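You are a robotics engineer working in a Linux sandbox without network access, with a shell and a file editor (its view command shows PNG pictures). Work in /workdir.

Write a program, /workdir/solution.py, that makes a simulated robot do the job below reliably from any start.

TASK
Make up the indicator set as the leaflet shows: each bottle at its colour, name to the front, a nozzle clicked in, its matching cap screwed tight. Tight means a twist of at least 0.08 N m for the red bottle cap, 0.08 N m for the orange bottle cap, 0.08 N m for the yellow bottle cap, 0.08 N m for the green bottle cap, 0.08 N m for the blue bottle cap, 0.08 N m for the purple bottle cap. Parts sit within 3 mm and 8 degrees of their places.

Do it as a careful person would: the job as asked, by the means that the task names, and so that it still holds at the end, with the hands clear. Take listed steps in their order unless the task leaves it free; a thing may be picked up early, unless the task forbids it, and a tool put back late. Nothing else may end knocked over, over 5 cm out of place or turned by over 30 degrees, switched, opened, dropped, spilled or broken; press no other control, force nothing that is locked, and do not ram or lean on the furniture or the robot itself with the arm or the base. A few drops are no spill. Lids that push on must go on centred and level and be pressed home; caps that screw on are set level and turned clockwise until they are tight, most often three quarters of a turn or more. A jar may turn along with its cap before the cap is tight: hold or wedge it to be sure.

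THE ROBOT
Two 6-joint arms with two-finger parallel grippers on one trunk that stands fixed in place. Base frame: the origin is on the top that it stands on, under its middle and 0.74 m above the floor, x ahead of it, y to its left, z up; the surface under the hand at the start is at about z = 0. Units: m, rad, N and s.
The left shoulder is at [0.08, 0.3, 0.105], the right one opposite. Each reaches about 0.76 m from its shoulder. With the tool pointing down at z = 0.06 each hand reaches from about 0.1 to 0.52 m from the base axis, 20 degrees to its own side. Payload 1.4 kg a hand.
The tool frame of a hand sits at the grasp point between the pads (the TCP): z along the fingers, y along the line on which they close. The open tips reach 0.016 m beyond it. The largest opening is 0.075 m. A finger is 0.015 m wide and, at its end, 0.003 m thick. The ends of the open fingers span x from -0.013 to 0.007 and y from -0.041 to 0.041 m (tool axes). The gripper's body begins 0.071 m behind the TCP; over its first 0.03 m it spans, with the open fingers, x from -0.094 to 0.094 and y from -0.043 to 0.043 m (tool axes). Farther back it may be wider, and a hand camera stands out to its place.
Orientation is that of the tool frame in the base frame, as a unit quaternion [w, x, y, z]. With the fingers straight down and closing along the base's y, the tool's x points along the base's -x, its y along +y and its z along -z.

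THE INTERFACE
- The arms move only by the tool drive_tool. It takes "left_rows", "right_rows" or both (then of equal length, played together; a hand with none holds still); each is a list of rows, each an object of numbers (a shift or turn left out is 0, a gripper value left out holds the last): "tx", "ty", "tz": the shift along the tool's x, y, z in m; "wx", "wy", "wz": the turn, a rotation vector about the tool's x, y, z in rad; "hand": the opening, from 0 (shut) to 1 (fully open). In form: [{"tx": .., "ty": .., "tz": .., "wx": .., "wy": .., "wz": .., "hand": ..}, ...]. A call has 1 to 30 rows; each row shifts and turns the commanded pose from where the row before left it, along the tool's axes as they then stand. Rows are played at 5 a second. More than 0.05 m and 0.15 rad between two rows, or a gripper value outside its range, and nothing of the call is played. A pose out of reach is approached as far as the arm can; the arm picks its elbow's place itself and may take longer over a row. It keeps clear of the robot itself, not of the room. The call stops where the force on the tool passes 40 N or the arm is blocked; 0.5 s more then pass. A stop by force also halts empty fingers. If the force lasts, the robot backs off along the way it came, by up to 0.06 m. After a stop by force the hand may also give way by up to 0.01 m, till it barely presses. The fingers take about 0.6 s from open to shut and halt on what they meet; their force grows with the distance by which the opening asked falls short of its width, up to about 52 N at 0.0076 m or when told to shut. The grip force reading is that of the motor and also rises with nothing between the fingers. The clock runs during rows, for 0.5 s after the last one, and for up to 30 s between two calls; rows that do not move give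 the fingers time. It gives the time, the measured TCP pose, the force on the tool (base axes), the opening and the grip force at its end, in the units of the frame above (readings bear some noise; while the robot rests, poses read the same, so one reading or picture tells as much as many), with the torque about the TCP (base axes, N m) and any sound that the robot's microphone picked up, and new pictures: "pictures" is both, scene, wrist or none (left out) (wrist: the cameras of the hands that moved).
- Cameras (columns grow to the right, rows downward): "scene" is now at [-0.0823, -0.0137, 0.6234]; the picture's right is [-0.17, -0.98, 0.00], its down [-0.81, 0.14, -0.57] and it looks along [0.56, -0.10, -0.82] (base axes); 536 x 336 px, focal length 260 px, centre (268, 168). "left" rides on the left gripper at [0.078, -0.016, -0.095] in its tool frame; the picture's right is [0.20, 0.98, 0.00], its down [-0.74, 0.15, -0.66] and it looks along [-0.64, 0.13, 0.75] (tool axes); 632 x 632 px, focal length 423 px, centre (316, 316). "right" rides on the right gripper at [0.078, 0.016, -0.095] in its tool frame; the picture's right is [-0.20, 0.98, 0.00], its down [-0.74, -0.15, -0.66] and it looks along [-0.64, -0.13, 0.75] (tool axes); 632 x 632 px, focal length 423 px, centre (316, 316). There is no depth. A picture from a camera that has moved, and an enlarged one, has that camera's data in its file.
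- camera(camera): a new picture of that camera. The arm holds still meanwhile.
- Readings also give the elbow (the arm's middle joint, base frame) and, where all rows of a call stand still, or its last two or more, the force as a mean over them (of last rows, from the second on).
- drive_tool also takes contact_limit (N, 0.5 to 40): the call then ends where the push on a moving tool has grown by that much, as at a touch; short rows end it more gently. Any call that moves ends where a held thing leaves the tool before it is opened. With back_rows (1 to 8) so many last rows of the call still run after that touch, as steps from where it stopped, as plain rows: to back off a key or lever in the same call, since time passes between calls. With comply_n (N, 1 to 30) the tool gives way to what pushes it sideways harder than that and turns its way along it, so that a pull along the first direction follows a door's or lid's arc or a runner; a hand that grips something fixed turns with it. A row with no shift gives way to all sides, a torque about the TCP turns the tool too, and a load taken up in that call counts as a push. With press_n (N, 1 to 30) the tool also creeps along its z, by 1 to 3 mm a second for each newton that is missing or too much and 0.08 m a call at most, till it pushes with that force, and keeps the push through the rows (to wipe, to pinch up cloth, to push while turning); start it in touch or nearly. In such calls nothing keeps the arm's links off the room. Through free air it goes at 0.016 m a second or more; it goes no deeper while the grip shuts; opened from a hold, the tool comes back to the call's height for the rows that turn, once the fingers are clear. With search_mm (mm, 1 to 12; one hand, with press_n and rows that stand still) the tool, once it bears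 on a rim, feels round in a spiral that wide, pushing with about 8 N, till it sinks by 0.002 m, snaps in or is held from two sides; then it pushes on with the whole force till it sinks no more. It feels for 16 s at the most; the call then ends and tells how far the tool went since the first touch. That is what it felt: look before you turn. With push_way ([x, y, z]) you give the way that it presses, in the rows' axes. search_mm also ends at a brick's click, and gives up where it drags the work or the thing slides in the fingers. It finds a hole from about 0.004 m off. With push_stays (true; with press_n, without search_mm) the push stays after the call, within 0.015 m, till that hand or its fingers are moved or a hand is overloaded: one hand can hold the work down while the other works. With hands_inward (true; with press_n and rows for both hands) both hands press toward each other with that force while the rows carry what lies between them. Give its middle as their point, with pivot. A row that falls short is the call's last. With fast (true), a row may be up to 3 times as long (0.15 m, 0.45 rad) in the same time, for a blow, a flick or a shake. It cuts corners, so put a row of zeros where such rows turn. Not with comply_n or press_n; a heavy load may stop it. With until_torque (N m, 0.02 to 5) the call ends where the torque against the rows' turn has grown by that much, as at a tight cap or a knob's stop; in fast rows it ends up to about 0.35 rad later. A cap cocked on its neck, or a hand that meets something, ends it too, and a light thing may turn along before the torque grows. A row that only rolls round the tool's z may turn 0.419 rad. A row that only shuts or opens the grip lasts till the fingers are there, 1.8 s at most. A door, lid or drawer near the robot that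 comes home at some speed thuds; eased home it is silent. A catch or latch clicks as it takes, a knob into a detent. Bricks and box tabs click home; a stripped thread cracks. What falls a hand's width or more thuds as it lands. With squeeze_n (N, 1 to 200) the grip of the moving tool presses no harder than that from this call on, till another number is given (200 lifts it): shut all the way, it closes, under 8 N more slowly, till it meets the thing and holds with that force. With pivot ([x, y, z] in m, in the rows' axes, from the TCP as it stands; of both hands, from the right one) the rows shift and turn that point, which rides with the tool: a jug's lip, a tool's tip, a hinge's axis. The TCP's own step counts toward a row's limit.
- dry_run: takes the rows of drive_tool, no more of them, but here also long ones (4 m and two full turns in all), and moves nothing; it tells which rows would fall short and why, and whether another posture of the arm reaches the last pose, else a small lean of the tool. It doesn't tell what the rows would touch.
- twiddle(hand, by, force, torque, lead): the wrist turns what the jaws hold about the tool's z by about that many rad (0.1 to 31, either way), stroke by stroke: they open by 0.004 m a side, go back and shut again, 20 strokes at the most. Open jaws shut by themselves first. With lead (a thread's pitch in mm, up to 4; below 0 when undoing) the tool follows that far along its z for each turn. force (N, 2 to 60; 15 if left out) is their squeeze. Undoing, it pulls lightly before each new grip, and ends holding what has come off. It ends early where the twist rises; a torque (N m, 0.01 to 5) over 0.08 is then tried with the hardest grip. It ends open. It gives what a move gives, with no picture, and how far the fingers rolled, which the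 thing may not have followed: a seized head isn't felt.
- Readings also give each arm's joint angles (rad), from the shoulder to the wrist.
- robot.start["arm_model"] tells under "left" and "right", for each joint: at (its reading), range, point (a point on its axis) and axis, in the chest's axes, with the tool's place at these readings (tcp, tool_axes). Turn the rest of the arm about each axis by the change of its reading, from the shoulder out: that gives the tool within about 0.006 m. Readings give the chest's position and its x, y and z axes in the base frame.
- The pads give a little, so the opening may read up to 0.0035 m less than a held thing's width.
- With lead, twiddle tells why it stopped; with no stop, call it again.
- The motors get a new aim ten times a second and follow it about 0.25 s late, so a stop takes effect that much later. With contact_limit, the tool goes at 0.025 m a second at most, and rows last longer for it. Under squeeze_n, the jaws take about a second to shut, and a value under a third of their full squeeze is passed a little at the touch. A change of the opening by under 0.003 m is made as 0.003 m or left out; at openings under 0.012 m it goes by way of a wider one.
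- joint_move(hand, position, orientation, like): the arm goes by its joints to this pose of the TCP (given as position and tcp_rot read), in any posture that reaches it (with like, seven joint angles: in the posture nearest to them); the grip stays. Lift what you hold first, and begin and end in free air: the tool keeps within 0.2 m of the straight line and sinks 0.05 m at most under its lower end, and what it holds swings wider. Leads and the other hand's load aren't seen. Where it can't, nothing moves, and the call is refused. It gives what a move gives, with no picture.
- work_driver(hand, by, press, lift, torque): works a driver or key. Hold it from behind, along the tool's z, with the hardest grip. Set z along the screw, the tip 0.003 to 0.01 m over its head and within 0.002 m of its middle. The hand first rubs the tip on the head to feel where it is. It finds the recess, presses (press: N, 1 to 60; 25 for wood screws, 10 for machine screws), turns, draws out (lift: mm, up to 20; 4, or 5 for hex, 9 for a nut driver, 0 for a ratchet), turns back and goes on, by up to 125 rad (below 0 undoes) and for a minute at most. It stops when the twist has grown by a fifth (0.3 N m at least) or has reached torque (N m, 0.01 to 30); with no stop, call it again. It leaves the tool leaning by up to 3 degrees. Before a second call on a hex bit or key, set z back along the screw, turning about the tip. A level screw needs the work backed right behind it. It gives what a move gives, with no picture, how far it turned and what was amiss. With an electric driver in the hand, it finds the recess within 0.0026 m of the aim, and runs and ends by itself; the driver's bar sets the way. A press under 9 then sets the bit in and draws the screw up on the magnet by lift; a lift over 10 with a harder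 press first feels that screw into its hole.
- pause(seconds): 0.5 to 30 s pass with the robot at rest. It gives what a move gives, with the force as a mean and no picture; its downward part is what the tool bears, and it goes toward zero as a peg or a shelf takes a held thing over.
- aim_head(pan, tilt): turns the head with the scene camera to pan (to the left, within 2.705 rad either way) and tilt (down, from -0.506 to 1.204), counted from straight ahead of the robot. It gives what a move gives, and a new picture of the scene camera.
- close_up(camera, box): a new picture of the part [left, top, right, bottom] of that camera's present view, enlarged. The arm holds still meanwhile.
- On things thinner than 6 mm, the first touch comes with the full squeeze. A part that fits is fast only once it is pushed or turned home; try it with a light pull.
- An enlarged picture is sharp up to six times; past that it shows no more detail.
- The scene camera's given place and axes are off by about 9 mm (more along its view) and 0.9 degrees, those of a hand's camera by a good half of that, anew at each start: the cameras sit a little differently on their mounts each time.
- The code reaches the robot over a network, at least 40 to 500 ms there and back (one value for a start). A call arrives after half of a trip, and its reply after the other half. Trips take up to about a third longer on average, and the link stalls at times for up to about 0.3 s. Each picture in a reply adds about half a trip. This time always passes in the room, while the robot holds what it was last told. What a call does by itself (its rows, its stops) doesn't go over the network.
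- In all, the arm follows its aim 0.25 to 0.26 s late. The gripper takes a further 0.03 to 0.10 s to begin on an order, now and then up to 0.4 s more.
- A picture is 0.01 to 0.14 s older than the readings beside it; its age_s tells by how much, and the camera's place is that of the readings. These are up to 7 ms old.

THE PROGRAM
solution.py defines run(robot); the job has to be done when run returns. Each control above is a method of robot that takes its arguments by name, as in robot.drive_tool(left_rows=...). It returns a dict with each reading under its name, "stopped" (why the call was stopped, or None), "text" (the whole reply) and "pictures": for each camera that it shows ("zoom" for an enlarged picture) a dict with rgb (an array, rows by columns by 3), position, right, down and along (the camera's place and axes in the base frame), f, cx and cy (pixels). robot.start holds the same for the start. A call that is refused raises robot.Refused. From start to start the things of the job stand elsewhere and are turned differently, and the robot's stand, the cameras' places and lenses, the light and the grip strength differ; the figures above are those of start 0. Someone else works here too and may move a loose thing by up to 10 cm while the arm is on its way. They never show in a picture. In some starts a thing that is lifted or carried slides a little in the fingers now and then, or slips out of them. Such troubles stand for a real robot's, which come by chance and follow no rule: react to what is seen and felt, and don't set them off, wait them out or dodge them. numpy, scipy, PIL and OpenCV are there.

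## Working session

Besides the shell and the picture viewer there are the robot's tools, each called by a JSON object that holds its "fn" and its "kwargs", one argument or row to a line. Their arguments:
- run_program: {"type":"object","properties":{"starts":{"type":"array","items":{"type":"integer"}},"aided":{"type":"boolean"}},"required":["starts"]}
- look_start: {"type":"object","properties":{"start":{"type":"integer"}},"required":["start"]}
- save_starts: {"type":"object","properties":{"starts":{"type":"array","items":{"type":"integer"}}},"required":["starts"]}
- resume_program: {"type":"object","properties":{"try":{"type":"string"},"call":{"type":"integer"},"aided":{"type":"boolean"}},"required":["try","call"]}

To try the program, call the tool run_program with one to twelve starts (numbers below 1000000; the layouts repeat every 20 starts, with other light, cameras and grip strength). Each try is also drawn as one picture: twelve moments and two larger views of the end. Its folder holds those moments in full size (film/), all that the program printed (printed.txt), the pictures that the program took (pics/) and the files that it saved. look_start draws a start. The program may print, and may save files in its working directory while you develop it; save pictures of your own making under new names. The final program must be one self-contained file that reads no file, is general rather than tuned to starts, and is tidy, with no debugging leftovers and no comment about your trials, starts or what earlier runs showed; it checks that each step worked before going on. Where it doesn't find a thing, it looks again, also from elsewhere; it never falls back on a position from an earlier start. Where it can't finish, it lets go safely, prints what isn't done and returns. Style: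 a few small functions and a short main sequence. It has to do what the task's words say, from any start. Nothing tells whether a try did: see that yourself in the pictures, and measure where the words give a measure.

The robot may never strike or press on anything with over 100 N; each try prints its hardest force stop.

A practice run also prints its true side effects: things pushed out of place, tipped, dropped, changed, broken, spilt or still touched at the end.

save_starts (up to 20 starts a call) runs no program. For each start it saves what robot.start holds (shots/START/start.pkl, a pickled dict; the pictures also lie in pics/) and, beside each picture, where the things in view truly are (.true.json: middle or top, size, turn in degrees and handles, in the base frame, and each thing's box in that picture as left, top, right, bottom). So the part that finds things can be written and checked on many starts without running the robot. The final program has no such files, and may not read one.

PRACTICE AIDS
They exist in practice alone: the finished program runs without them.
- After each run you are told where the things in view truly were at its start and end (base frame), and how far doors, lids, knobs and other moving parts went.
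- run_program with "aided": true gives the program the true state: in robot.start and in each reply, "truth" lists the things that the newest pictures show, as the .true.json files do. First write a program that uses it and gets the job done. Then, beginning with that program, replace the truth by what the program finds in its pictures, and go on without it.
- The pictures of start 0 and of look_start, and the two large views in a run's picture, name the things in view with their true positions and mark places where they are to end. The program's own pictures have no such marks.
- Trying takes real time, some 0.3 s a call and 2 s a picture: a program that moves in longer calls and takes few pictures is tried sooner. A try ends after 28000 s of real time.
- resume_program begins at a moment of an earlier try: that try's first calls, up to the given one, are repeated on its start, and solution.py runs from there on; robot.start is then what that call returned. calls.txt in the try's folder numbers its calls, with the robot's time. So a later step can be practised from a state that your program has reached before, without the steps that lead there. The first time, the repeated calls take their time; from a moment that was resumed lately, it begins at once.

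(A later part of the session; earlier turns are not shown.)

```bash
cd /workdir && cat src/e_arm.py src/f_bench.py
```

```text
# ---------------------------------------------------------------- the arms

class Failure(Exception):
    """A step has not worked out."""


class NoWay(Failure):
    """A move is not possible; nothing has moved."""


OPEN = 0.075
PARKED = np.array([0, -0.1, 1.6, 1.45, 0, 0])
CRUISE = BOTTLE_TOP + 0.012
YAW_PLAY = 0.14 * DEG
# What the readings miss: each joint's zero, the foot's place, the joints' give per m of lever, the wrist's play.
USUAL_ERRORS = np.r_[np.zeros(9), [0.03] * 4, [0.15 * DEG] * 2]
ERROR_SPREAD = np.r_[[2.5 * DEG] * 6, 0.015, 0.015, 0.005, [0.02] * 4, [0.1 * DEG] * 2]


def sag(side, q, errors):
    """How far the arm's weight turns each joint beyond its reading."""
    *links, hand, _ = arm_frames(side, q)
    middle = at(hand @ shift(0.001, 0, 0.06))
    axes = [F[..., :3, 1] for F in links] + [(hand @ turn(2, -q[..., 5]))[..., :3, 0]]
    levers = np.stack([(np.cross(Z, middle - at(F)) * a).sum(-1) for F, a in zip(links + [hand], axes)], -1)
    angles = np.zeros(q.shape)
    angles[..., 1:5] = errors[9:13] * levers
    angles[..., 3:5] += errors[13:] * np.tanh(levers[..., 2:] / 0.003)
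    return angles


def true_frames(side, q, errors):
    q = q + errors[:6]
    return [shift(*errors[6:9]) @ F for F in arm_frames(side, q + sag(side, q, errors))]


def grown(balls):
    """The corners of cubes round the balls (n, 4)."""
    return balls[:, None, :3] + balls[:, None, 3:] * box([-1, 1], [-1, 1], [-1, 1]) / MM


class Arm:
    """One arm: where its tool truly is, what it holds, and its moves."""

    def __init__(self, bench, side):
        self.bench, self.side = bench, side
        self.errors, self.sightings, self.correction = USUAL_ERRORS, [], np.eye(4)
        self.mount = nominal_mount(side)
        self.q, self.play = np.zeros(6), 0.0
        self.load, self.hold = None, None  # the part in the fingers, and its pose in the tool frame
        self.random = np.random.default_rng(0)

    def take_readings(self, reply):
        self.reading = shift(*reply[self.side + "_position"])
        self.reading[:3, :3] = Rotation.from_quat(np.roll(reply[self.side + "_tcp_rot"], -1)).as_matrix()
        before, self.q = self.q, inverse(self.side, self.reading)
        self.play = np.clip(self.play + self.q[0] - before[0], -YAW_PLAY, YAW_PLAY)
        self.opening = reply[self.side + "_gripper_width"]
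        if self.load:
            self.load.pose = self.tool @ self.hold

    @property
    def joints(self):
        return self.q - self.play * np.eye(6)[0]

    @property
    def tool(self):
        return self.correction @ true_frames(self.side, self.joints, self.errors)[-1]

    @property
    def doubt(self):
        """How far the tool may be from where it is taken to be."""
        return max(0.045 * 0.6 ** len(self.sightings), 0.003)

    def joints_for(self, T):
        q = inverse(self.side, shift(*-self.errors[6:9]) @ T)
        return q - self.errors[:6] - sag(self.side, q, self.errors)

    def calibrate(self, tool, covariance):
        """Refit the arm's errors, now that the tool is seen to be at this pose."""
        noise = covariance + spread(0.4, 0.2) ** 2
        self.sightings.append((self.joints, tool, np.linalg.cholesky(inv(noise)).T))
        qs, tools, weights = map(np.array, zip(*self.sightings))

        def misses(x):
            model = true_frames(self.side, qs, USUAL_ERRORS + ERROR_SPREAD * x)[-1]
            return np.r_[(weights @ untwist(inv(tools) @ model)[..., None]).ravel(), x]

        x = least_squares(misses, (self.errors - USUAL_ERRORS) / ERROR_SPREAD, loss="soft_l1", f_scale=2).x
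        self.errors, self.correction = USUAL_ERRORS + ERROR_SPREAD * x, np.eye(4)
        self.correction = tool @ inv(self.tool)
        if self.load:
            self.load.pose = tool @ self.hold

    def balls(self, q, opening, laden=False):
        *links, _, tool = true_frames(self.side, q, self.errors)
        balls = [balls_at(tool, hand_balls(self.side, opening)), link_balls(*links)]
        if laden and self.load:
            balls.append(balls_at(tool @ self.hold, np.array(PART_BALLS[self.load.kind]) * MM))
        return np.concatenate(balls, -2)

    def bodies(self):
        """What this arm hides from the other cameras."""
        hand = box([-98, 105], [-55, 55], [-150, -60]), box([-60, 12], [-55, 55], [-60, 18])
        links = grown(self.balls(self.q, OPEN)[-7:])
        foot = apply(arm_base(self.side), box([-50, 50], [-50, 50], [0, 140]))
        return [apply(self.tool, part) for part in hand] + [np.vstack([foot, links[0]]), *links]

    def drive(self, poses, opening=None, **options):
        """Play the rows that take the tool, as it is read, through the poses."""
        poses = np.concatenate([[self.reading], poses])
        steps = untwist(inv(poses[:-1]) @ poses[1:]).round(6).tolist()
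        rows = [dict(zip(("tx", "ty", "tz", "wx", "wy", "wz"), step)) for step in steps]
        if opening is not None:
            rows[0]["hand"] = min(opening / OPEN, 1)
        return self.bench.call("drive_tool", **{self.side + "_rows": rows}, **options)

    def rest(self, rows=1, **options):
        return self.drive([self.reading] * rows, **options)

    def swing(self, goal, opening=None):
        """Move the joints evenly to the goal."""
        rows = np.inf
        while rows > 30:
            path = forward(self.side, np.linspace(self.q, goal, 21))
            steps = np.linalg.norm(untwist(inv(path[:-1]) @ path[1:]).reshape(-1, 2, 3), axis=2)
            rows = int(20 * (steps / [0.04, 0.14]).max()) + 1
            reply = self.drive(forward(self.side, np.linspace(self.q, goal, rows + 1)[1:31]), opening)
            if reply["stopped"]:
                raise Failure(f"the {self.side} arm was stopped on its way: {reply['stopped']}")

    def reading_for(self, T):
        q = self.q + self.joints_for(T) - self.joints_for(self.tool)
        if joint_room(q) < -0.02:
            raise NoWay(f"the {self.side} arm cannot reach that far")
        return forward(self.side, q)

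    def slide(self, T, speed=0.1, **options):
        """Move the tool straight to the true pose T."""
        d = untwist(inv(self.reading) @ self.reading_for(T))
        rows = min(int(max(np.linalg.norm(d[:3]) / (0.2 * speed), np.linalg.norm(d[3:]) / 0.1)) + 1, 30)
        return self.drive([self.reading @ twist(d * (k + 1) / rows) for k in range(rows)], **options)

    def settle(self, T, tolerance):
        """Bring the tool to T against the joints' friction."""
        for _ in range(7):
            miss = untwist(inv(self.tool) @ T)
            if np.linalg.norm(miss[:3]) < tolerance and np.linalg.norm(miss[3:]) < 1.2 * DEG:
                return
            self.slide(T)

    def is_clear(self, route, opening, obstacles, margin):
        """Whether a route of postures keeps its distance, and stays above bottle height away from its ends."""
        path = np.vstack([np.linspace(a, b, int(abs(b - a).max() / 0.04) + 2) for a, b in zip(route, route[1:])])
        balls = self.balls(path, opening, laden=True)
        lowest, place = (balls[..., 2] - balls[..., 3]).min(1), balls[:, 0, :2]
        floor = np.min([lowest[i] - 0.008 + 0.7 * np.linalg.norm(place - place[i], axis=1) for i in (0, -1)], 0)
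        if (lowest < np.minimum(floor, CRUISE)).any():
            return False
        gaps = clearance(balls, obstacles)
        return gaps.min() > min(margin, gaps[0] - MM, gaps[-1] - MM)

    def routes(self, goal, count=500):
        """Routes to the goal by way of higher postures, the shortest first."""
        ends = np.array([self.q, goal])
        high = np.where([1, 0, 0, 0, 0, 1], ends, PARKED + [0, 0, -0.25, 0, 0, 0])
        high = high + (high[::-1] - high) * self.random.uniform(0, 1, (count, 2, 6)) ** 3
        vias = ends + (high - ends) * self.random.uniform(0, 1, (count, 2, 1)) ** 1.5
        vias = np.clip(vias + self.random.normal(0, 0.05, vias.shape), JOINT_LOW + 0.05, JOINT_HIGH - 0.05)
        routes = [ends] + [np.insert(ends, 1, via if k % 3 == 2 else via[k % 3], 0) for k, via in enumerate(vias)]
        return sorted(routes, key=lambda r: np.linalg.norm(np.diff(r, axis=0), axis=1).sum() + 0.3 * len(r))

    def travel(self, goal, opening=None):
        """Go to the posture goal through free air, once the other arm is parked."""
        for other in self.bench.arms:
            if other is not self and goal is not PARKED:
                other.park()
        obstacles, width = self.bench.obstacles(self), max(self.opening, opening or 0)
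        for route in self.routes(goal):
            if self.is_clear(route, width, obstacles, 0.01 + self.doubt):
                self.correction = np.eye(4)
                for posture in route[1:]:
                    self.swing(posture, opening)
                return
        raise NoWay(f"there is no clear way for the {self.side} arm")

    def park(self):
        if abs(self.q - PARKED).max() > 0.1:
            self.travel(PARKED)

    def effort(self, tools, opening, obstacles, margin):
        """How awkward each of the tool poses is; infinite out of reach or within the margin of anything."""
        cost = np.full(tools.shape[:-2], np.inf)
        slant = np.pi - lean(tools)
        possible = slant < 80 * DEG
        q = self.joints_for(tools[possible])
        room, gaps = joint_room(q), np.zeros(len(q))
        gaps[room > 0.04] = clearance(self.balls(q[room > 0.04], opening), obstacles, margin + 0.012)
        terms = slant[possible] + 3 * np.maximum(0.2 - room, 0) + 0.1 * abs(q[:, 5]) + 0.4 * q[:, 1] \
            + 60 * (margin + 0.012 - gaps)
        cost[possible] = np.where(gaps > margin, terms, np.inf)
        return cost

    def look(self):
        """A view from this hand's camera; where it shows the rack, the arm is calibrated on it."""
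        picture = self.rest(pictures="wrist")["pictures"][self.side]
        hidden = [apply(self.tool, piece.corners) for piece in finger_pieces(self.opening)]
        hidden.append(apply(self.tool, box([-100, 16], [-55, 55], [-100, -63])))
        hidden += [body for arm in self.bench.arms if arm is not self for body in arm.bodies()]
        view = View(picture, self.tool @ self.mount).without(hidden, 4)
        self.bench.sight_rack(self, view)
        view.pose = self.tool @ self.mount
        return view

    def viewpoints(self, point, distances=(0.22, 0.26, 0.3)):
        """Tool poses from which the camera sees the point past the fingers, with their costs."""
        bearing, slant, distance = np.reshape(np.meshgrid(np.arange(24) * 15 * DEG, np.arange(-1, 4) * 10 * DEG,
                                                          distances), (3, -1))
        aimed = at(self.mount) + distance[:, None] * [-np.sin(28 * DEG), 0, np.cos(28 * DEG)]
        tools = shift(*point) @ turn(2, bearing) @ turn(1, -slant) @ DOWN @ shift(*-aimed.T)
        cost = self.effort(tools, OPEN, self.bench.obstacles(self), 0.012 + self.doubt)
        return tools, np.where(at(tools)[:, 2] > CRUISE + 0.025 + self.doubt, cost, np.inf)


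# ---------------------------------------------------------------- the bench and the things on it

@dataclass(eq=False)
class Thing:
    kind: str
    colour: str = None
    pose: np.ndarray = None  # None while its place is not known
    last_seen: np.ndarray = None
    sharpness: float = 0.0  # pixels per m in the picture that gave the pose
    placed: bool = False  # at its place in the set
    given_up: bool = False
    faces: np.ndarray = field(default_factory=lambda: np.zeros(4))  # the evidence for a bottle's name on each

    def __str__(self):
        return " ".join(filter(None, (self.colour, self.kind)))

    def lose(self):
        if self.pose is not None:
            self.last_seen, self.pose, self.placed = at(self.pose) * [1, 1, 0], None, False

    def pieces(self, sunk=False):
        return shape(self.kind, self.colour)[sunk and self.kind in ("bottle", "nozzle"):]

    def bodies(self):
        if self.kind == "rack":
            return [apply(self.pose, box([-50, 28], [-198, 198], [0, 22]))]
        return [apply(self.pose, piece.corners) for piece in self.pieces()]

    def middle(self, pose=None):
        return at((self.pose if pose is None else pose) @ shift(z=HEIGHT.get(self.kind, 0) / 2))


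def standing(T):
    return lean(T) < 45 * DEG


def is_sunk(T):
    """Whether a part at T stands in a hole."""
    return bool(standing(T) and T[2, 3] > 2 * MM)


def lying(kind, x, y, bearing):
    """The pose of a part on its side, with its middle over (x, y)."""
    return shift(x, y, WIDTH[kind] / 2) @ turn(2, bearing) @ turn(1, np.pi / 2) @ shift(z=-HEIGHT[kind] / 2)


def attitudes(kind, x, y):
    """The poses in which a thing may rest round a point of the table."""
    bearings = np.arange(0, 360, {"block": 4, "bottle": 15}.get(kind, 20)) * DEG
    upright = shift(x, y) @ turn(2, bearings[:{"block": 45, "bottle": 6}.get(kind, 1)])
    return list(upright) + (list(lying(kind, x, y, bearings)) if kind in WIDTH else [])


def blobs(view, thing):
    """The points of the table over which the view shows a patch of the thing's colour."""
    if thing.kind == "nozzle":
        size = int(0.03 * view.f / view.pose[2, 3]) | 1
        mask = cv2.morphologyEx(view.feature("light"), cv2.MORPH_TOPHAT, np.ones((size, size))) > 1
    else:
        mask = view.feature(max(thing.pieces(), key=lambda piece: piece.weight).feature) > 0.5
    mask = cv2.morphologyEx((mask * view.open).astype(np.uint8), cv2.MORPH_OPEN, np.ones((3, 3)))
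    _, _, stats, centres = cv2.connectedComponentsWithStats(mask)
    points = view.on_level(centres[1:], min(HEIGHT.get(thing.kind, 0.03) / 2, 0.035))
    areas = stats[1:, 4] * (np.linalg.norm(points - at(view.pose), axis=1) / view.f) ** 2
    least = {"block": 2000, "nozzle": 60}.get(thing.kind, 150) * MM ** 2
    return [points[i] for i in np.argsort(-areas) if areas[i] > least]


def on_faces(view, T, heights):
    """For each face of a bottle at T, the pixels at these heights (mm) that the view shows well."""
    for F in T @ turn(2, np.arange(4) * np.pi / 2):
        points = apply(F, box([-16], np.linspace(-9, 9, 7), heights))
        facing = unit(at(view.pose) - points.mean(0)) @ -F[:3, 0]
        uv = view.project(points)
        yield uv[(sample(view.open, uv) > 0.99) & (facing > max(0.2, 300 / view.pixels_per_m(F)))]


def read_faces(view, T):
    """For each face of a bottle at T: above 0 where the view shows the name on it, below where it shows none."""
    pale = [sample(view.feature("hsv"), uv)[:, 1] < 0.33 for uv in on_faces(view, T, np.linspace(28, 43, 6))]
    return np.array([np.clip((p.mean() - 0.35) / 0.3, -1, 1) * len(p) / 42 if len(p) > 20 else 0 for p in pale])


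def wears(view, T, colour):
    """Whether a bottle at T shows a sleeve of this colour."""
    uv = np.vstack(list(on_faces(view, T, [21, 23, 30, 36, 42, 48])))
    vivid = sample(view.feature("hsv"), uv)[:, 1] > 0.33
    return vivid.sum() > 4 and sample(view.feature(colour), uv[vivid]).mean() > 0.5


class Bench:
    """The robot, and what is known of the things before it."""

    def __init__(self, robot):
        self.robot = robot
        self.arms = [Arm(self, side) for side in SIDE]
        for arm in self.arms:
            arm.take_readings(robot.start)
        self.rack, self.leaflet, self.block = Thing("rack"), Thing("leaflet"), Thing("block")
        self.bottles = [Thing("bottle", colour) for colour in COLOURS]
        self.caps = [Thing("cap", colour) for colour in COLOURS]
        self.nozzles = [Thing("nozzle") for _ in COLOURS]
        self.parts = self.bottles + self.caps + self.nozzles
        self.things = [self.rack, self.leaflet, self.block] + self.parts
        self.head_correction = np.eye(4)

    def call(self, control, **arguments):
        try:
            reply = getattr(self.robot, control)(**arguments)
        except self.robot.Refused as refusal:
            raise Failure(f"the robot refused a call: {refusal}") from refusal
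        if "left_position" in reply:
            for arm in self.arms:
                arm.take_readings(reply)
        return reply

    def loose(self):
        held = [arm.load for arm in self.arms]
        return [thing for thing in [self.block] + self.parts if not thing.placed and thing not in held]

    def obstacles(self, arm, besides=None):
        held = [other.load for other in self.arms]
        return [(t.kind, t.pose) for t in self.things if t.pose is not None and t is not besides and t not in held] \
            + [("pole", np.eye(4))] + [("arm foot", arm_base(side)) for side in SIDE] \
            + [("parked arm", arm_base(other.side)) for other in self.arms if arm not in (other, None)]

    def socket(self, i):
        return self.rack.pose @ shift(0, (2.5 - i) * SOCKET_PITCH, SOCKET_FLOOR)

    def holes(self):
        if self.block.pose is None:
            return []
        return list(self.block.pose @ shift(0, (2.5 - np.arange(6)) * HOLE_PITCH, BLOCK_TOP - STEM))

    def on_bench(self, point):
        x, y, _ = at(inv(self.rack.pose) @ shift(*point))
        return point[0] > 0.03 and x < 0.45 and abs(y) < 0.6

    def head_view(self, picture):
        view = View(picture, picture_pose(picture) @ self.head_correction)
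        return view.without([body for arm in self.arms for body in arm.bodies()])

    def view_of(self, thing, T, view):
        """The view without what stands before this thing at T."""
        eye, middle = at(view.pose), thing.middle(T)
        far = np.linalg.norm(middle - eye) if thing.kind in WIDTH else np.inf
        before = [part for part in self.parts if part.pose is not None and np.linalg.norm(part.middle() - eye) < far]
        ahead = np.array([[[*middle[:2], 0, 0]], [[*(middle + 5 * MM * unit(eye - middle))[:2], 0, 0]]])
        for slab in (self.rack, self.block):
            if slab.pose is not None and T[2, 3] < 0.02:
                gaps = clearance(ahead, [(slab.kind, slab.pose)], 0.1, table=False)
                before += [slab] * int(0 < gaps[1] < gaps[0])
        return view.without([body for other in before if other is not thing for body in other.bodies()])

    def sight_rack(self, arm, view):
        """Calibrate an arm on the rack, if its camera's view shows enough of it."""
        pieces, T, doubt, tool = self.rack.pieces(), self.rack.pose, arm.doubt, arm.tool
        view = self.view_of(self.rack, T, view)
        tags = view.project(apply(T, np.array([piece.corners.mean(0) for piece in pieces[:6]])))
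        if sample(view.open, tags).sum() < 1.5 or view.pixels_per_m(T) < 900:
            return
        shifts, turns = doubt / MM / 2, doubt / MM / 8
        if doubt > 0.004:
            poses = [T @ turn(2, a * turns * DEG) @ shift(z=z * doubt) for a in np.linspace(-1.5, 1.5, 7)
                     for z in (-0.4, 0, 0.4)]
            T, _ = search(pieces[:6], poses, view, doubt * 1.3, 0.004)
            T = fit(pieces[:6], T, [view], spread_in(tool, T, 8, 4), 8 * MM).pose
            shifts, turns = 8, 4
        found = fit(pieces, T, [view], spread_in(tool, T, shifts, turns), 3 * MM)
        if found.score > 0.55 and found.shown > 0.12:
            S = spread(shifts, turns)
            arm.calibrate(self.rack.pose @ inv(found.pose) @ tool, S @ inv(found.information + np.eye(6)) @ S)

    def trace(self, thing, view, poses, radius):
        """Fit a thing that rests in one of the poses, within the radius."""
        view, pieces = self.view_of(thing, poses[0], view), thing.pieces(is_sunk(poses[0]))
        step = np.clip(radius / 5, 1.5 * MM, 3 * MM if thing.kind == "nozzle" else 5 * MM)
        fits = []
        for group in ([T for T in poses if standing(T)], [T for T in poses if not standing(T)]):
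            if group:
                T, _ = search(pieces, group, view, radius, step)
                freedom = spread_in(shift(*thing.middle(T)), T, [5, 5, 0], [0, 0, 12])
                fits.append(fit(pieces, T, [view], freedom, 1.5 * step))
        return max(fits, key=lambda found: found.score)

    def note(self, thing, view, found):
        """Take over a fitted pose, unless a much sharper picture has given nearly the same."""
        sharpness = view.pixels_per_m(found.pose) * found.shown
        moved = np.inf if thing.pose is None else apart(thing.pose, found.pose)
        if moved > 0.02:
            thing.faces = np.zeros(4)
        if moved > 0.008 or sharpness > 0.7 * thing.sharpness:
            thing.pose, thing.sharpness = found.pose, sharpness
        if thing.kind == "bottle":
            faces = 0.7 * thing.faces + read_faces(self.view_of(thing, found.pose, view), found.pose)
            k = faces.argmax()
            thing.pose, thing.faces = thing.pose @ turn(2, k * np.pi / 2), np.roll(faces, -k)
        for other in self.loose():
            if other.pose is not None and other is not thing and self.block not in (thing, other) \
                    and np.linalg.norm((other.middle() - thing.middle())[:2]) < WIDTH[thing.kind] * 0.75:
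                other.lose()

    def confirm(self, thing, view):
        """Whether the view shows the thing at its place. One that plainly is not there is lost."""
        if thing.pose is None or view.pixels_per_m(thing.pose) < 800 \
                or not sample(view.open, view.project(thing.middle()[None])):
            return False
        found = self.trace(thing, view, [thing.pose], 0.012)
        if found.score > 0.6 and found.shown > 0.4:
            self.note(thing, view, found)
            return True
        if found.score < 0.35 and found.shown > 0.8 and view.pixels_per_m(thing.pose) > 0.6 * thing.sharpness:
            thing.lose()
        return False

    def detect(self, thing, view):
        """Look for a thing wherever the view shows nothing known that is as large as it."""
        known = [t for t in self.things if t is not thing and t.pose is not None
                 and (t.placed or WIDTH.get(t.kind, 1) >= WIDTH.get(thing.kind, 1))]
        spots = blobs(view.without([body for t in known for body in t.bodies()], 5), thing)
        radius = {"block": 0.05, "bottle": 0.024}.get(thing.kind, 0.012)
        places = [(attitudes(thing.kind, *spot[:2]), radius) for spot in spots if self.on_bench(spot)
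                  and (thing.pose is None or np.linalg.norm(spot - thing.middle()) < 0.15)][:4]
        if thing.kind == "nozzle":
            places[:0] = [([T], 0.004) for T in self.holes() if all(apart(T, t.pose) > 0.012 for t in known)]
        for poses, radius in places:
            if view.pixels_per_m(poses[0]) > 800:
                found = self.trace(thing, view, poses, radius)
                if found.score > (0.8 if thing.kind == "cap" else 0.68) and found.shown > 0.45 \
                        and found.score * found.shown > 0.42 \
                        and (thing.kind != "bottle" or wears(view, found.pose, thing.colour)):
                    thing.lose()
                    self.note(thing, view, found)
                    return True
        return False

    def observe(self, view):
        """Bring the loose things' places up to date. Gives those that the view shows."""
        seen = [thing for thing in self.loose() if self.confirm(thing, view)]
        for thing in self.loose():
            if thing not in seen and (thing.pose is None or thing.kind != "nozzle"):
                if self.detect(thing, view):
                    seen.append(thing)
                elif thing.kind == "nozzle":
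                    break
        return [thing for thing in seen if thing.pose is not None]
```

```bash
cd /workdir && cat src/g_look.py src/h_carry.py src/i_steps.py src/z_main.py
```

```text
# ---------------------------------------------------------------- looking round

def look_from(arm, tools, costs):
    """Look from the cheapest of the tool poses that the arm can get to."""
    for i in np.argsort(costs)[:4]:
        if np.isfinite(costs[i]):
            try:
                arm.travel(arm.joints_for(tools[i]), OPEN)
            except NoWay:
                continue
            return arm.look()
    raise NoWay(f"the {arm.side} arm finds no place to look from")


def look_at(bench, point, liking=lambda eyes: 0):
    """Look at a point with the better placed hand; liking rates the ways from the point to the camera."""
    offers = []
    for arm in bench.arms:
        tools, costs = arm.viewpoints(point)
        eyes = at(tools @ arm.mount) - point
        way = np.linalg.norm(arm.joints_for(tools) - arm.q, axis=1)
        costs = costs + 3 * np.linalg.norm(eyes, axis=1) + 0.2 * np.nan_to_num(way) - liking(unit(eyes))
        offers.append((arm, tools, costs + arm.random.uniform(0, 0.1, len(costs))))
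    return look_from(*min(offers, key=lambda offer: offer[2].min()))


def zoom_on(bench, corners):
    """An enlarged view of the scene camera that takes in the corners; None if they are out of its picture."""
    picture = bench.robot.start["pictures"]["scene"]
    size = np.array(picture["rgb"].shape[1::-1])
    uv = View(picture, picture_pose(picture) @ bench.head_correction).project(corners)
    low, high = np.clip(uv.min(0), 0, size).astype(int), np.clip(uv.max(0), 0, size).astype(int)
    if (high - low).min() > 20:
        reply = bench.call("close_up", camera="scene", box=[*low.tolist(), *high.tolist()])
        return bench.head_view(reply["pictures"]["zoom"])


def views_of_bench(bench, wanted):
    """Views over the whole bench: first from the head, then from the hands, nearest to the wanted thing first."""
    for arm in bench.arms:
        arm.park()
    for y in (0, 0.3, -0.3):
        for x in (0.13, -0.08):
            view = zoom_on(bench, apply(bench.rack.pose @ shift(x, y), box([-130, 130], [-175, 175], [0, 60])))
            if view:
                yield view
    spots = [at(bench.rack.pose @ shift(x, y)) for y in np.arange(-0.45, 0.46, 0.15) for x in (-0.08, 0.05, 0.2)]
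    for _ in range(2):
        left = list(spots)
        while left:
            spot = left.pop(np.argmin([np.linalg.norm(spot - wanted()) for spot in left]))
            try:
                yield look_at(bench, spot, lambda eyes: bench.arms[0].random.uniform(0, 0.6, len(eyes)))
            except NoWay:
                continue


def survey(bench):
    """Look round until the place of every loose thing is known, or there is nowhere left to look."""
    def missing():
        return [thing for thing in bench.loose() if thing.pose is None and not thing.given_up]

    def likely_place():
        thing = missing()[0]
        side = {"bottle": 0.35, "cap": -0.4}.get(thing.kind, 0)
        return at(bench.rack.pose @ shift(0.05, side)) if thing.last_seen is None else thing.last_seen

    if missing():
        for view in views_of_bench(bench, likely_place):
            bench.observe(view)
            if not missing():
                return
        for thing in missing():
            thing.given_up = True


def find_fixtures(bench):
    """Find the rack and the leaflet with the scene camera, and correct that camera's pose on the rack."""
    picture, pieces = bench.robot.start["pictures"]["scene"], bench.rack.pieces()
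    for _ in range(3):
        view = View(picture, picture_pose(picture))
        T, _ = search(pieces[:6], [shift(0.25, -0.05) @ turn(2, a * DEG) for a in range(-8, 9, 4)], view, 0.22, 0.007)
        T = fit(pieces[:6], T, [view], spread([10, 10, 0], [0, 0, 3]), 10 * MM).pose
        found = fit(pieces, T, [view], spread_in(view.pose, T, 6, 0.6), 4 * MM)
        if found.score > 0.6:
            break
        picture = bench.call("camera", camera="scene")["pictures"]["scene"]
    else:
        raise Failure("the rack is not to be seen")
    bench.rack.pose = T
    bench.head_correction = inv(view.pose) @ T @ inv(found.pose) @ view.pose
    view, pieces = bench.head_view(picture), bench.leaflet.pieces()
    poses = [T @ shift(0.2, y) @ turn(2, a * DEG) @ LEAFLET_LEAN for a in range(-20, 21, 4) for y in (-0.1, 0.1)]
    L, _ = search(pieces, poses, view, 0.13, 0.008)
    bench.leaflet.pose = fit(pieces, L, [view], spread_in(shift(*at(L)), L, [10, 10, 2], [0, 0.3, 3]), 10 * MM).pose


def calibrate(bench, arm):
    """Learn where the hand's camera sits and what the arm's readings miss, from views of the rack."""
    near = at(bench.socket(1 if arm.side == "left" else 4))
    for roll, slant, along in [(0, 10, 0), (50, 0, 0), (95, 15, 0), (10, 30, 0.1), (-50, 0, 0), (-95, 15, 0.03),
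                               (-20, 0, 0.05), (30, 20, 0), (0, 0, 0)]:
        tools, costs = arm.viewpoints(near - [0.02, along * SIDE[arm.side], -0.02])
        off = abs(arm.joints_for(tools)[:, 5] - roll * DEG) + abs(np.pi - lean(tools) - slant * DEG)
        look_from(arm, tools, 0.3 * costs + np.nan_to_num(off))
        if len(arm.sightings) >= 7:
            break
    if len(arm.sightings) < 4:
        raise Failure(f"the {arm.side} hand's camera does not see the rack well enough")


def get_ready(bench):
    find_fixtures(bench)
    for arm in bench.arms:
        raised = arm.q + [0, -0.1, 0, 0.1, 0, 0]
        arm.swing(np.minimum(raised, JOINT_HIGH - 0.05))
        arm.swing(PARKED)
        pictures = [bench.robot.start["pictures"][arm.side], arm.rest(pictures="wrist")["pictures"][arm.side]]
        found = fit_mount(arm.side, pictures, arm.opening)
        if found.score < 0.6:
            raise Failure(f"the {arm.side} hand's camera does not see its fingers")
        arm.mount = found.pose
    for arm in bench.arms[::-1]:
        calibrate(bench, arm)
    survey(bench)


# ---------------------------------------------------------------- picking and carrying

# The point of the pads (tool frame) that meets a part, the part's height there, and the lift that frees it.
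PAD = {"bottle": (-0.004, 0, 0.006), "nozzle": (0, 0, 0.013), "cap": (0, 0, 0.009)}
GRIP_HEIGHT = {"bottle": 0.043, "nozzle": 0.0128, "cap": 0.013}
LIFT = {"bottle": 0.06, "nozzle": 0.04, "cap": 0.05}
SQUEEZE = {"bottle": 25, "nozzle": 35, "cap": 25}
SPARE = 0.016  # how much wider than a part the fingers open
SLANTS = np.array([-110, -90, -75, -60, -50, -40, -30, -20, -10, 0, 10, 20, 30, 40, 50, 60, 75, 90, 110]) * DEG


def grips(kind, slants=SLANTS):
    """Tool poses in a part's frame, slanted about the line on which the fingers close."""
    slanted = shift(z=GRIP_HEIGHT[kind]) @ turn(1, slants) @ DOWN @ shift(*-np.array(PAD[kind]))
    return (turn(2, np.arange(4 if kind == "bottle" else 1) * np.pi / 2)[:, None] @ slanted).reshape(-1, 4, 4)


def raised(kind, T):
    return shift(z=LIFT[kind]) @ T


def best_tools(arm, part, poses, choices):
    """For each pose of a part and each grip, the least effort and its tool pose; round parts may be spun."""
    count = 1 if part.kind == "bottle" else 24 if standing(poses[0]) else 2
    tools = poses[:, None, None] @ turn(2, np.arange(count) * 2 * np.pi / count) @ choices[:, None]
    opening, obstacles = WIDTH[part.kind] + SPARE, arm.bench.obstacles(arm, part)
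    costs = arm.effort(tools, opening, obstacles, 0.0025)
    fine = np.isfinite(costs)
    costs[fine] += 0.5 * arm.effort(raised(part.kind, tools[fine]), opening, obstacles, 0.008)
    if poses[0, 2, 3] > 2 * MM:  # over the rack, a camera in front of it sees the most
        costs += 0.2 * (1 + tools[..., :3, 0] @ arm.bench.rack.pose[:3, 0])
    best = costs.argmin(-1)[..., None]
    return np.take_along_axis(costs, best, -1)[..., 0], np.take_along_axis(tools, best[..., None, None], 2)[:, :, 0]


def free_spots(bench, part, goal, count=16):
    """Poses on clear stretches of the table where a part can be put down, standing or lying as it is."""
    points = np.array([(x, y, 0.03, 0) for x in np.arange(0.1, 0.47, 0.03) for y in np.arange(-0.45, 0.46, 0.03)])
    gaps = clearance(points[:, None] + [0, 0, 0, 0.001], bench.obstacles(None, part), 0.09, table=False)
    detour = sum(np.linalg.norm(points[:, :2] - at(T)[:2], axis=1) for T in (part.pose, goal))
    cost, spots = np.where(gaps > 0.045, detour - 3 * gaps, np.inf), []
    while len(spots) < count and np.isfinite(cost.min()):
        spots.append(points[cost.argmin(), :2])
        cost[np.linalg.norm(points[:, :2] - spots[-1], axis=1) < 0.055] = np.inf
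    bearings = np.arange(0, 360, 30) * DEG
    if not standing(part.pose):
        return np.concatenate([lying(part.kind, x, y, bearings) for x, y in spots])
    return np.concatenate([shift(x, y) @ turn(2, bearings[:12 if part.kind == "bottle" else 1]) for x, y in spots])


@dataclass
class Plan:
    cost: float
    arm: Arm
    tool: np.ndarray  # where to grip
    spot: np.ndarray = None  # where to put the part down for another grip, if it cannot go straight to its goal


def plan_carry(bench, part, goal, detours=True):
    """The easiest way to get a part to its goal."""
    choices = grips(part.kind)
    starts = [best_tools(arm, part, part.pose[None], choices) for arm in bench.arms]
    ends = [best_tools(arm, part, goal[None], choices)[0] for arm in bench.arms]
    plans = [Plan((costs + end).min(), arm, tools[0, (costs + end).argmin()])
             for arm, (costs, tools), end in zip(bench.arms, starts, ends)]
    if detours and min(plan.cost for plan in plans) > 6:
        spots = free_spots(bench, part, goal)
        stops = [best_tools(arm, part, spots, choices)[0] for arm in bench.arms]
        onward = np.min([(stop + end).min(1) for stop, end in zip(stops, ends)], 0)
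        for arm, (costs, tools), stop in zip(bench.arms, starts, stops):
            total = costs + stop + onward[:, None]
            i, k = np.unravel_index(total.argmin(), total.shape)
            plans.append(Plan(total.min() + 1, arm, tools[0, k], spots[i]))
    return min(plans, key=lambda plan: plan.cost)


def holds(arm, kind):
    return -0.005 < arm.opening - WIDTH[kind] < 0.003


def close_in(arm, part, tool):
    """Go down from above until the open fingers are round the part, and shut them."""
    arm.settle(raised(part.kind, tool), 0.003)
    arm.slide(shift(z=MM) @ tool, 0.08)
    arm.settle(tool, 0.001)
    arm.rest(opening=0, squeeze_n=SQUEEZE[part.kind])
    if not holds(arm, part.kind):
        release(arm, part.kind)
        raise Failure(f"the grip on the {part} has missed")


def pick(bench, arm, part, tool):
    """Look at a part from above, grip it and lift it."""
    grip, opening = inv(part.pose) @ tool, WIDTH[part.kind] + SPARE
    arm.travel(arm.joints_for(raised(part.kind, tool)), opening)
    if part not in bench.observe(arm.look()):
        part.lose()
        raise Failure(f"the {part} is not where it was")
    change, tool = untwist(inv(tool) @ part.pose @ grip), part.pose @ grip
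    if np.linalg.norm(change[:3]) > 0.015 or np.linalg.norm(change[3:]) > 20 * DEG \
            or np.isinf(arm.effort(tool[None], opening, bench.obstacles(arm, part), MM)[0]):
        raise Failure(f"the {part} lies otherwise than it seemed")
    close_in(arm, part, tool)
    arm.load, arm.hold = part, inv(grip)
    arm.slide(raised(part.kind, tool), 0.06)
    check_grip(arm)


def check_grip(arm):
    if not holds(arm, arm.load.kind):
        part, arm.load = arm.load, None
        part.lose()
        raise Failure(f"the {part} has slipped out of the fingers")


def measure_hold(arm, view):
    """Find how the part sits in the fingers; it may have slid or swung."""
    part, tool = arm.load, arm.tool
    pads = tool @ shift(*PAD[part.kind])
    best = Fit(None, -1, 0)
    for slides, swings in [([0], [0]), (np.arange(0, 13, 3), np.arange(-24, 25, 6))]:
        poses = [shift(z=-slide * MM) @ pads @ turn(1, swing * DEG) @ inv(pads) @ part.pose
                 for slide in slides for swing in swings]
        T, _ = search(part.pieces(), poses, view, 0, 0.002)
        found = fit(part.pieces(), T, [view], spread_in(pads, T, [1.5, 0.5, 1.5], [1, 4, 1]), 3 * MM)
        best = max(best, found, key=lambda found: found.score)
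        if best.score > 0.75:
            break
    if best.score > 0.45:
        part.pose, arm.hold = best.pose, inv(tool) @ best.pose


def bring(arm, goal):
    """Carry the part to above its goal. Gives the view from there, and the goal, spun to suit the arm."""
    part = arm.load
    costs, tools = best_tools(arm, part, goal[None], inv(arm.hold)[None])
    if np.isinf(costs[0, 0]):
        raise NoWay(f"the {part} cannot be taken to its place as it is held")
    goal = tools[0, 0] @ arm.hold
    arm.travel(arm.joints_for(raised(part.kind, tools[0, 0])))
    view = arm.look()
    check_grip(arm)
    measure_hold(arm, view)
    return view, goal


def line_up(arm, goal, height, tolerance):
    """Hold the part this high over its goal."""
    T = shift(z=height) @ goal @ inv(arm.hold)
    arm.settle(shift(z=arm.tool[2, 3] - T[2, 3]) @ T, 0.003)
    arm.slide(shift(z=MM) @ T, 0.08)
    arm.settle(T, tolerance)


def release(arm, kind):
    """Open the fingers and draw them straight up."""
    arm.load = None
    arm.rest(opening=WIDTH[kind] + SPARE)
    arm.slide(raised(kind, arm.tool), 0.08)


def put_down(bench, arm, spot):
    part = arm.load
    view, spot = bring(arm, spot)
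    bench.observe(view)
    line_up(arm, spot, 0.005, 0.002)
    arm.slide(shift(z=-1.5 * MM) @ spot @ inv(arm.hold), 0.02)
    release(arm, part.kind)
    part.pose, part.sharpness = shift(*(at(part.pose) - at(spot)) * [1, 1, 0]) @ spot, 0


def read_name(bench, bottle):
    """Look round a bottle until it is known which face bears its name."""
    for _ in range(5):
        if bottle.pose is None or bottle.faces[0] > 0.3 or (bottle.faces[1:] < -0.3).all():
            return
        normals = -(bottle.pose @ turn(2, np.flatnonzero(bottle.faces > -0.3) * np.pi / 2))[:, :3, 0]
        bench.observe(look_at(bench, bottle.middle(), lambda eyes: 3 * ramp(eyes @ normals.T, 0.2, 0.45).sum(1)))


def fetch(bench, part, goal):
    """Get a part into a hand that can take it to its goal, by way of the table if need be. Gives that arm."""
    for _ in range(4):
        survey(bench)
        if part.kind == "bottle":
            read_name(bench, part)
        if part.pose is None:
            raise Failure(f"the {part} is not to be found")
        plan = plan_carry(bench, part, goal)
        if np.isinf(plan.cost):
            raise NoWay(f"the {part} cannot be gripped where it is")
        pick(bench, plan.arm, part, plan.tool)
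        if plan.spot is None:
            return plan.arm
        put_down(bench, plan.arm, plan.spot)
    raise Failure(f"the {part} cannot be got to its place")


# ---------------------------------------------------------------- the leaflet's steps

def rack_bottle(bench, i):
    bottle, goal = bench.bottles[i], bench.socket(i)
    arm = fetch(bench, bottle, goal)
    bring(arm, goal)
    line_up(arm, goal, RACK_TOP - SOCKET_FLOOR + 0.003, 0.0007)
    arm.slide(shift(z=-0.004) @ goal @ inv(arm.hold), 0.025, contact_limit=10)
    release(arm, "bottle")
    bottle.pose, bottle.placed = goal, True
    view = arm.look()
    bench.trace(bottle, view, [goal], 0.004)


def run(robot):
    bench = Bench(robot)
    get_ready(bench)
    for i in range(6):
        rack_bottle(bench, i)
```

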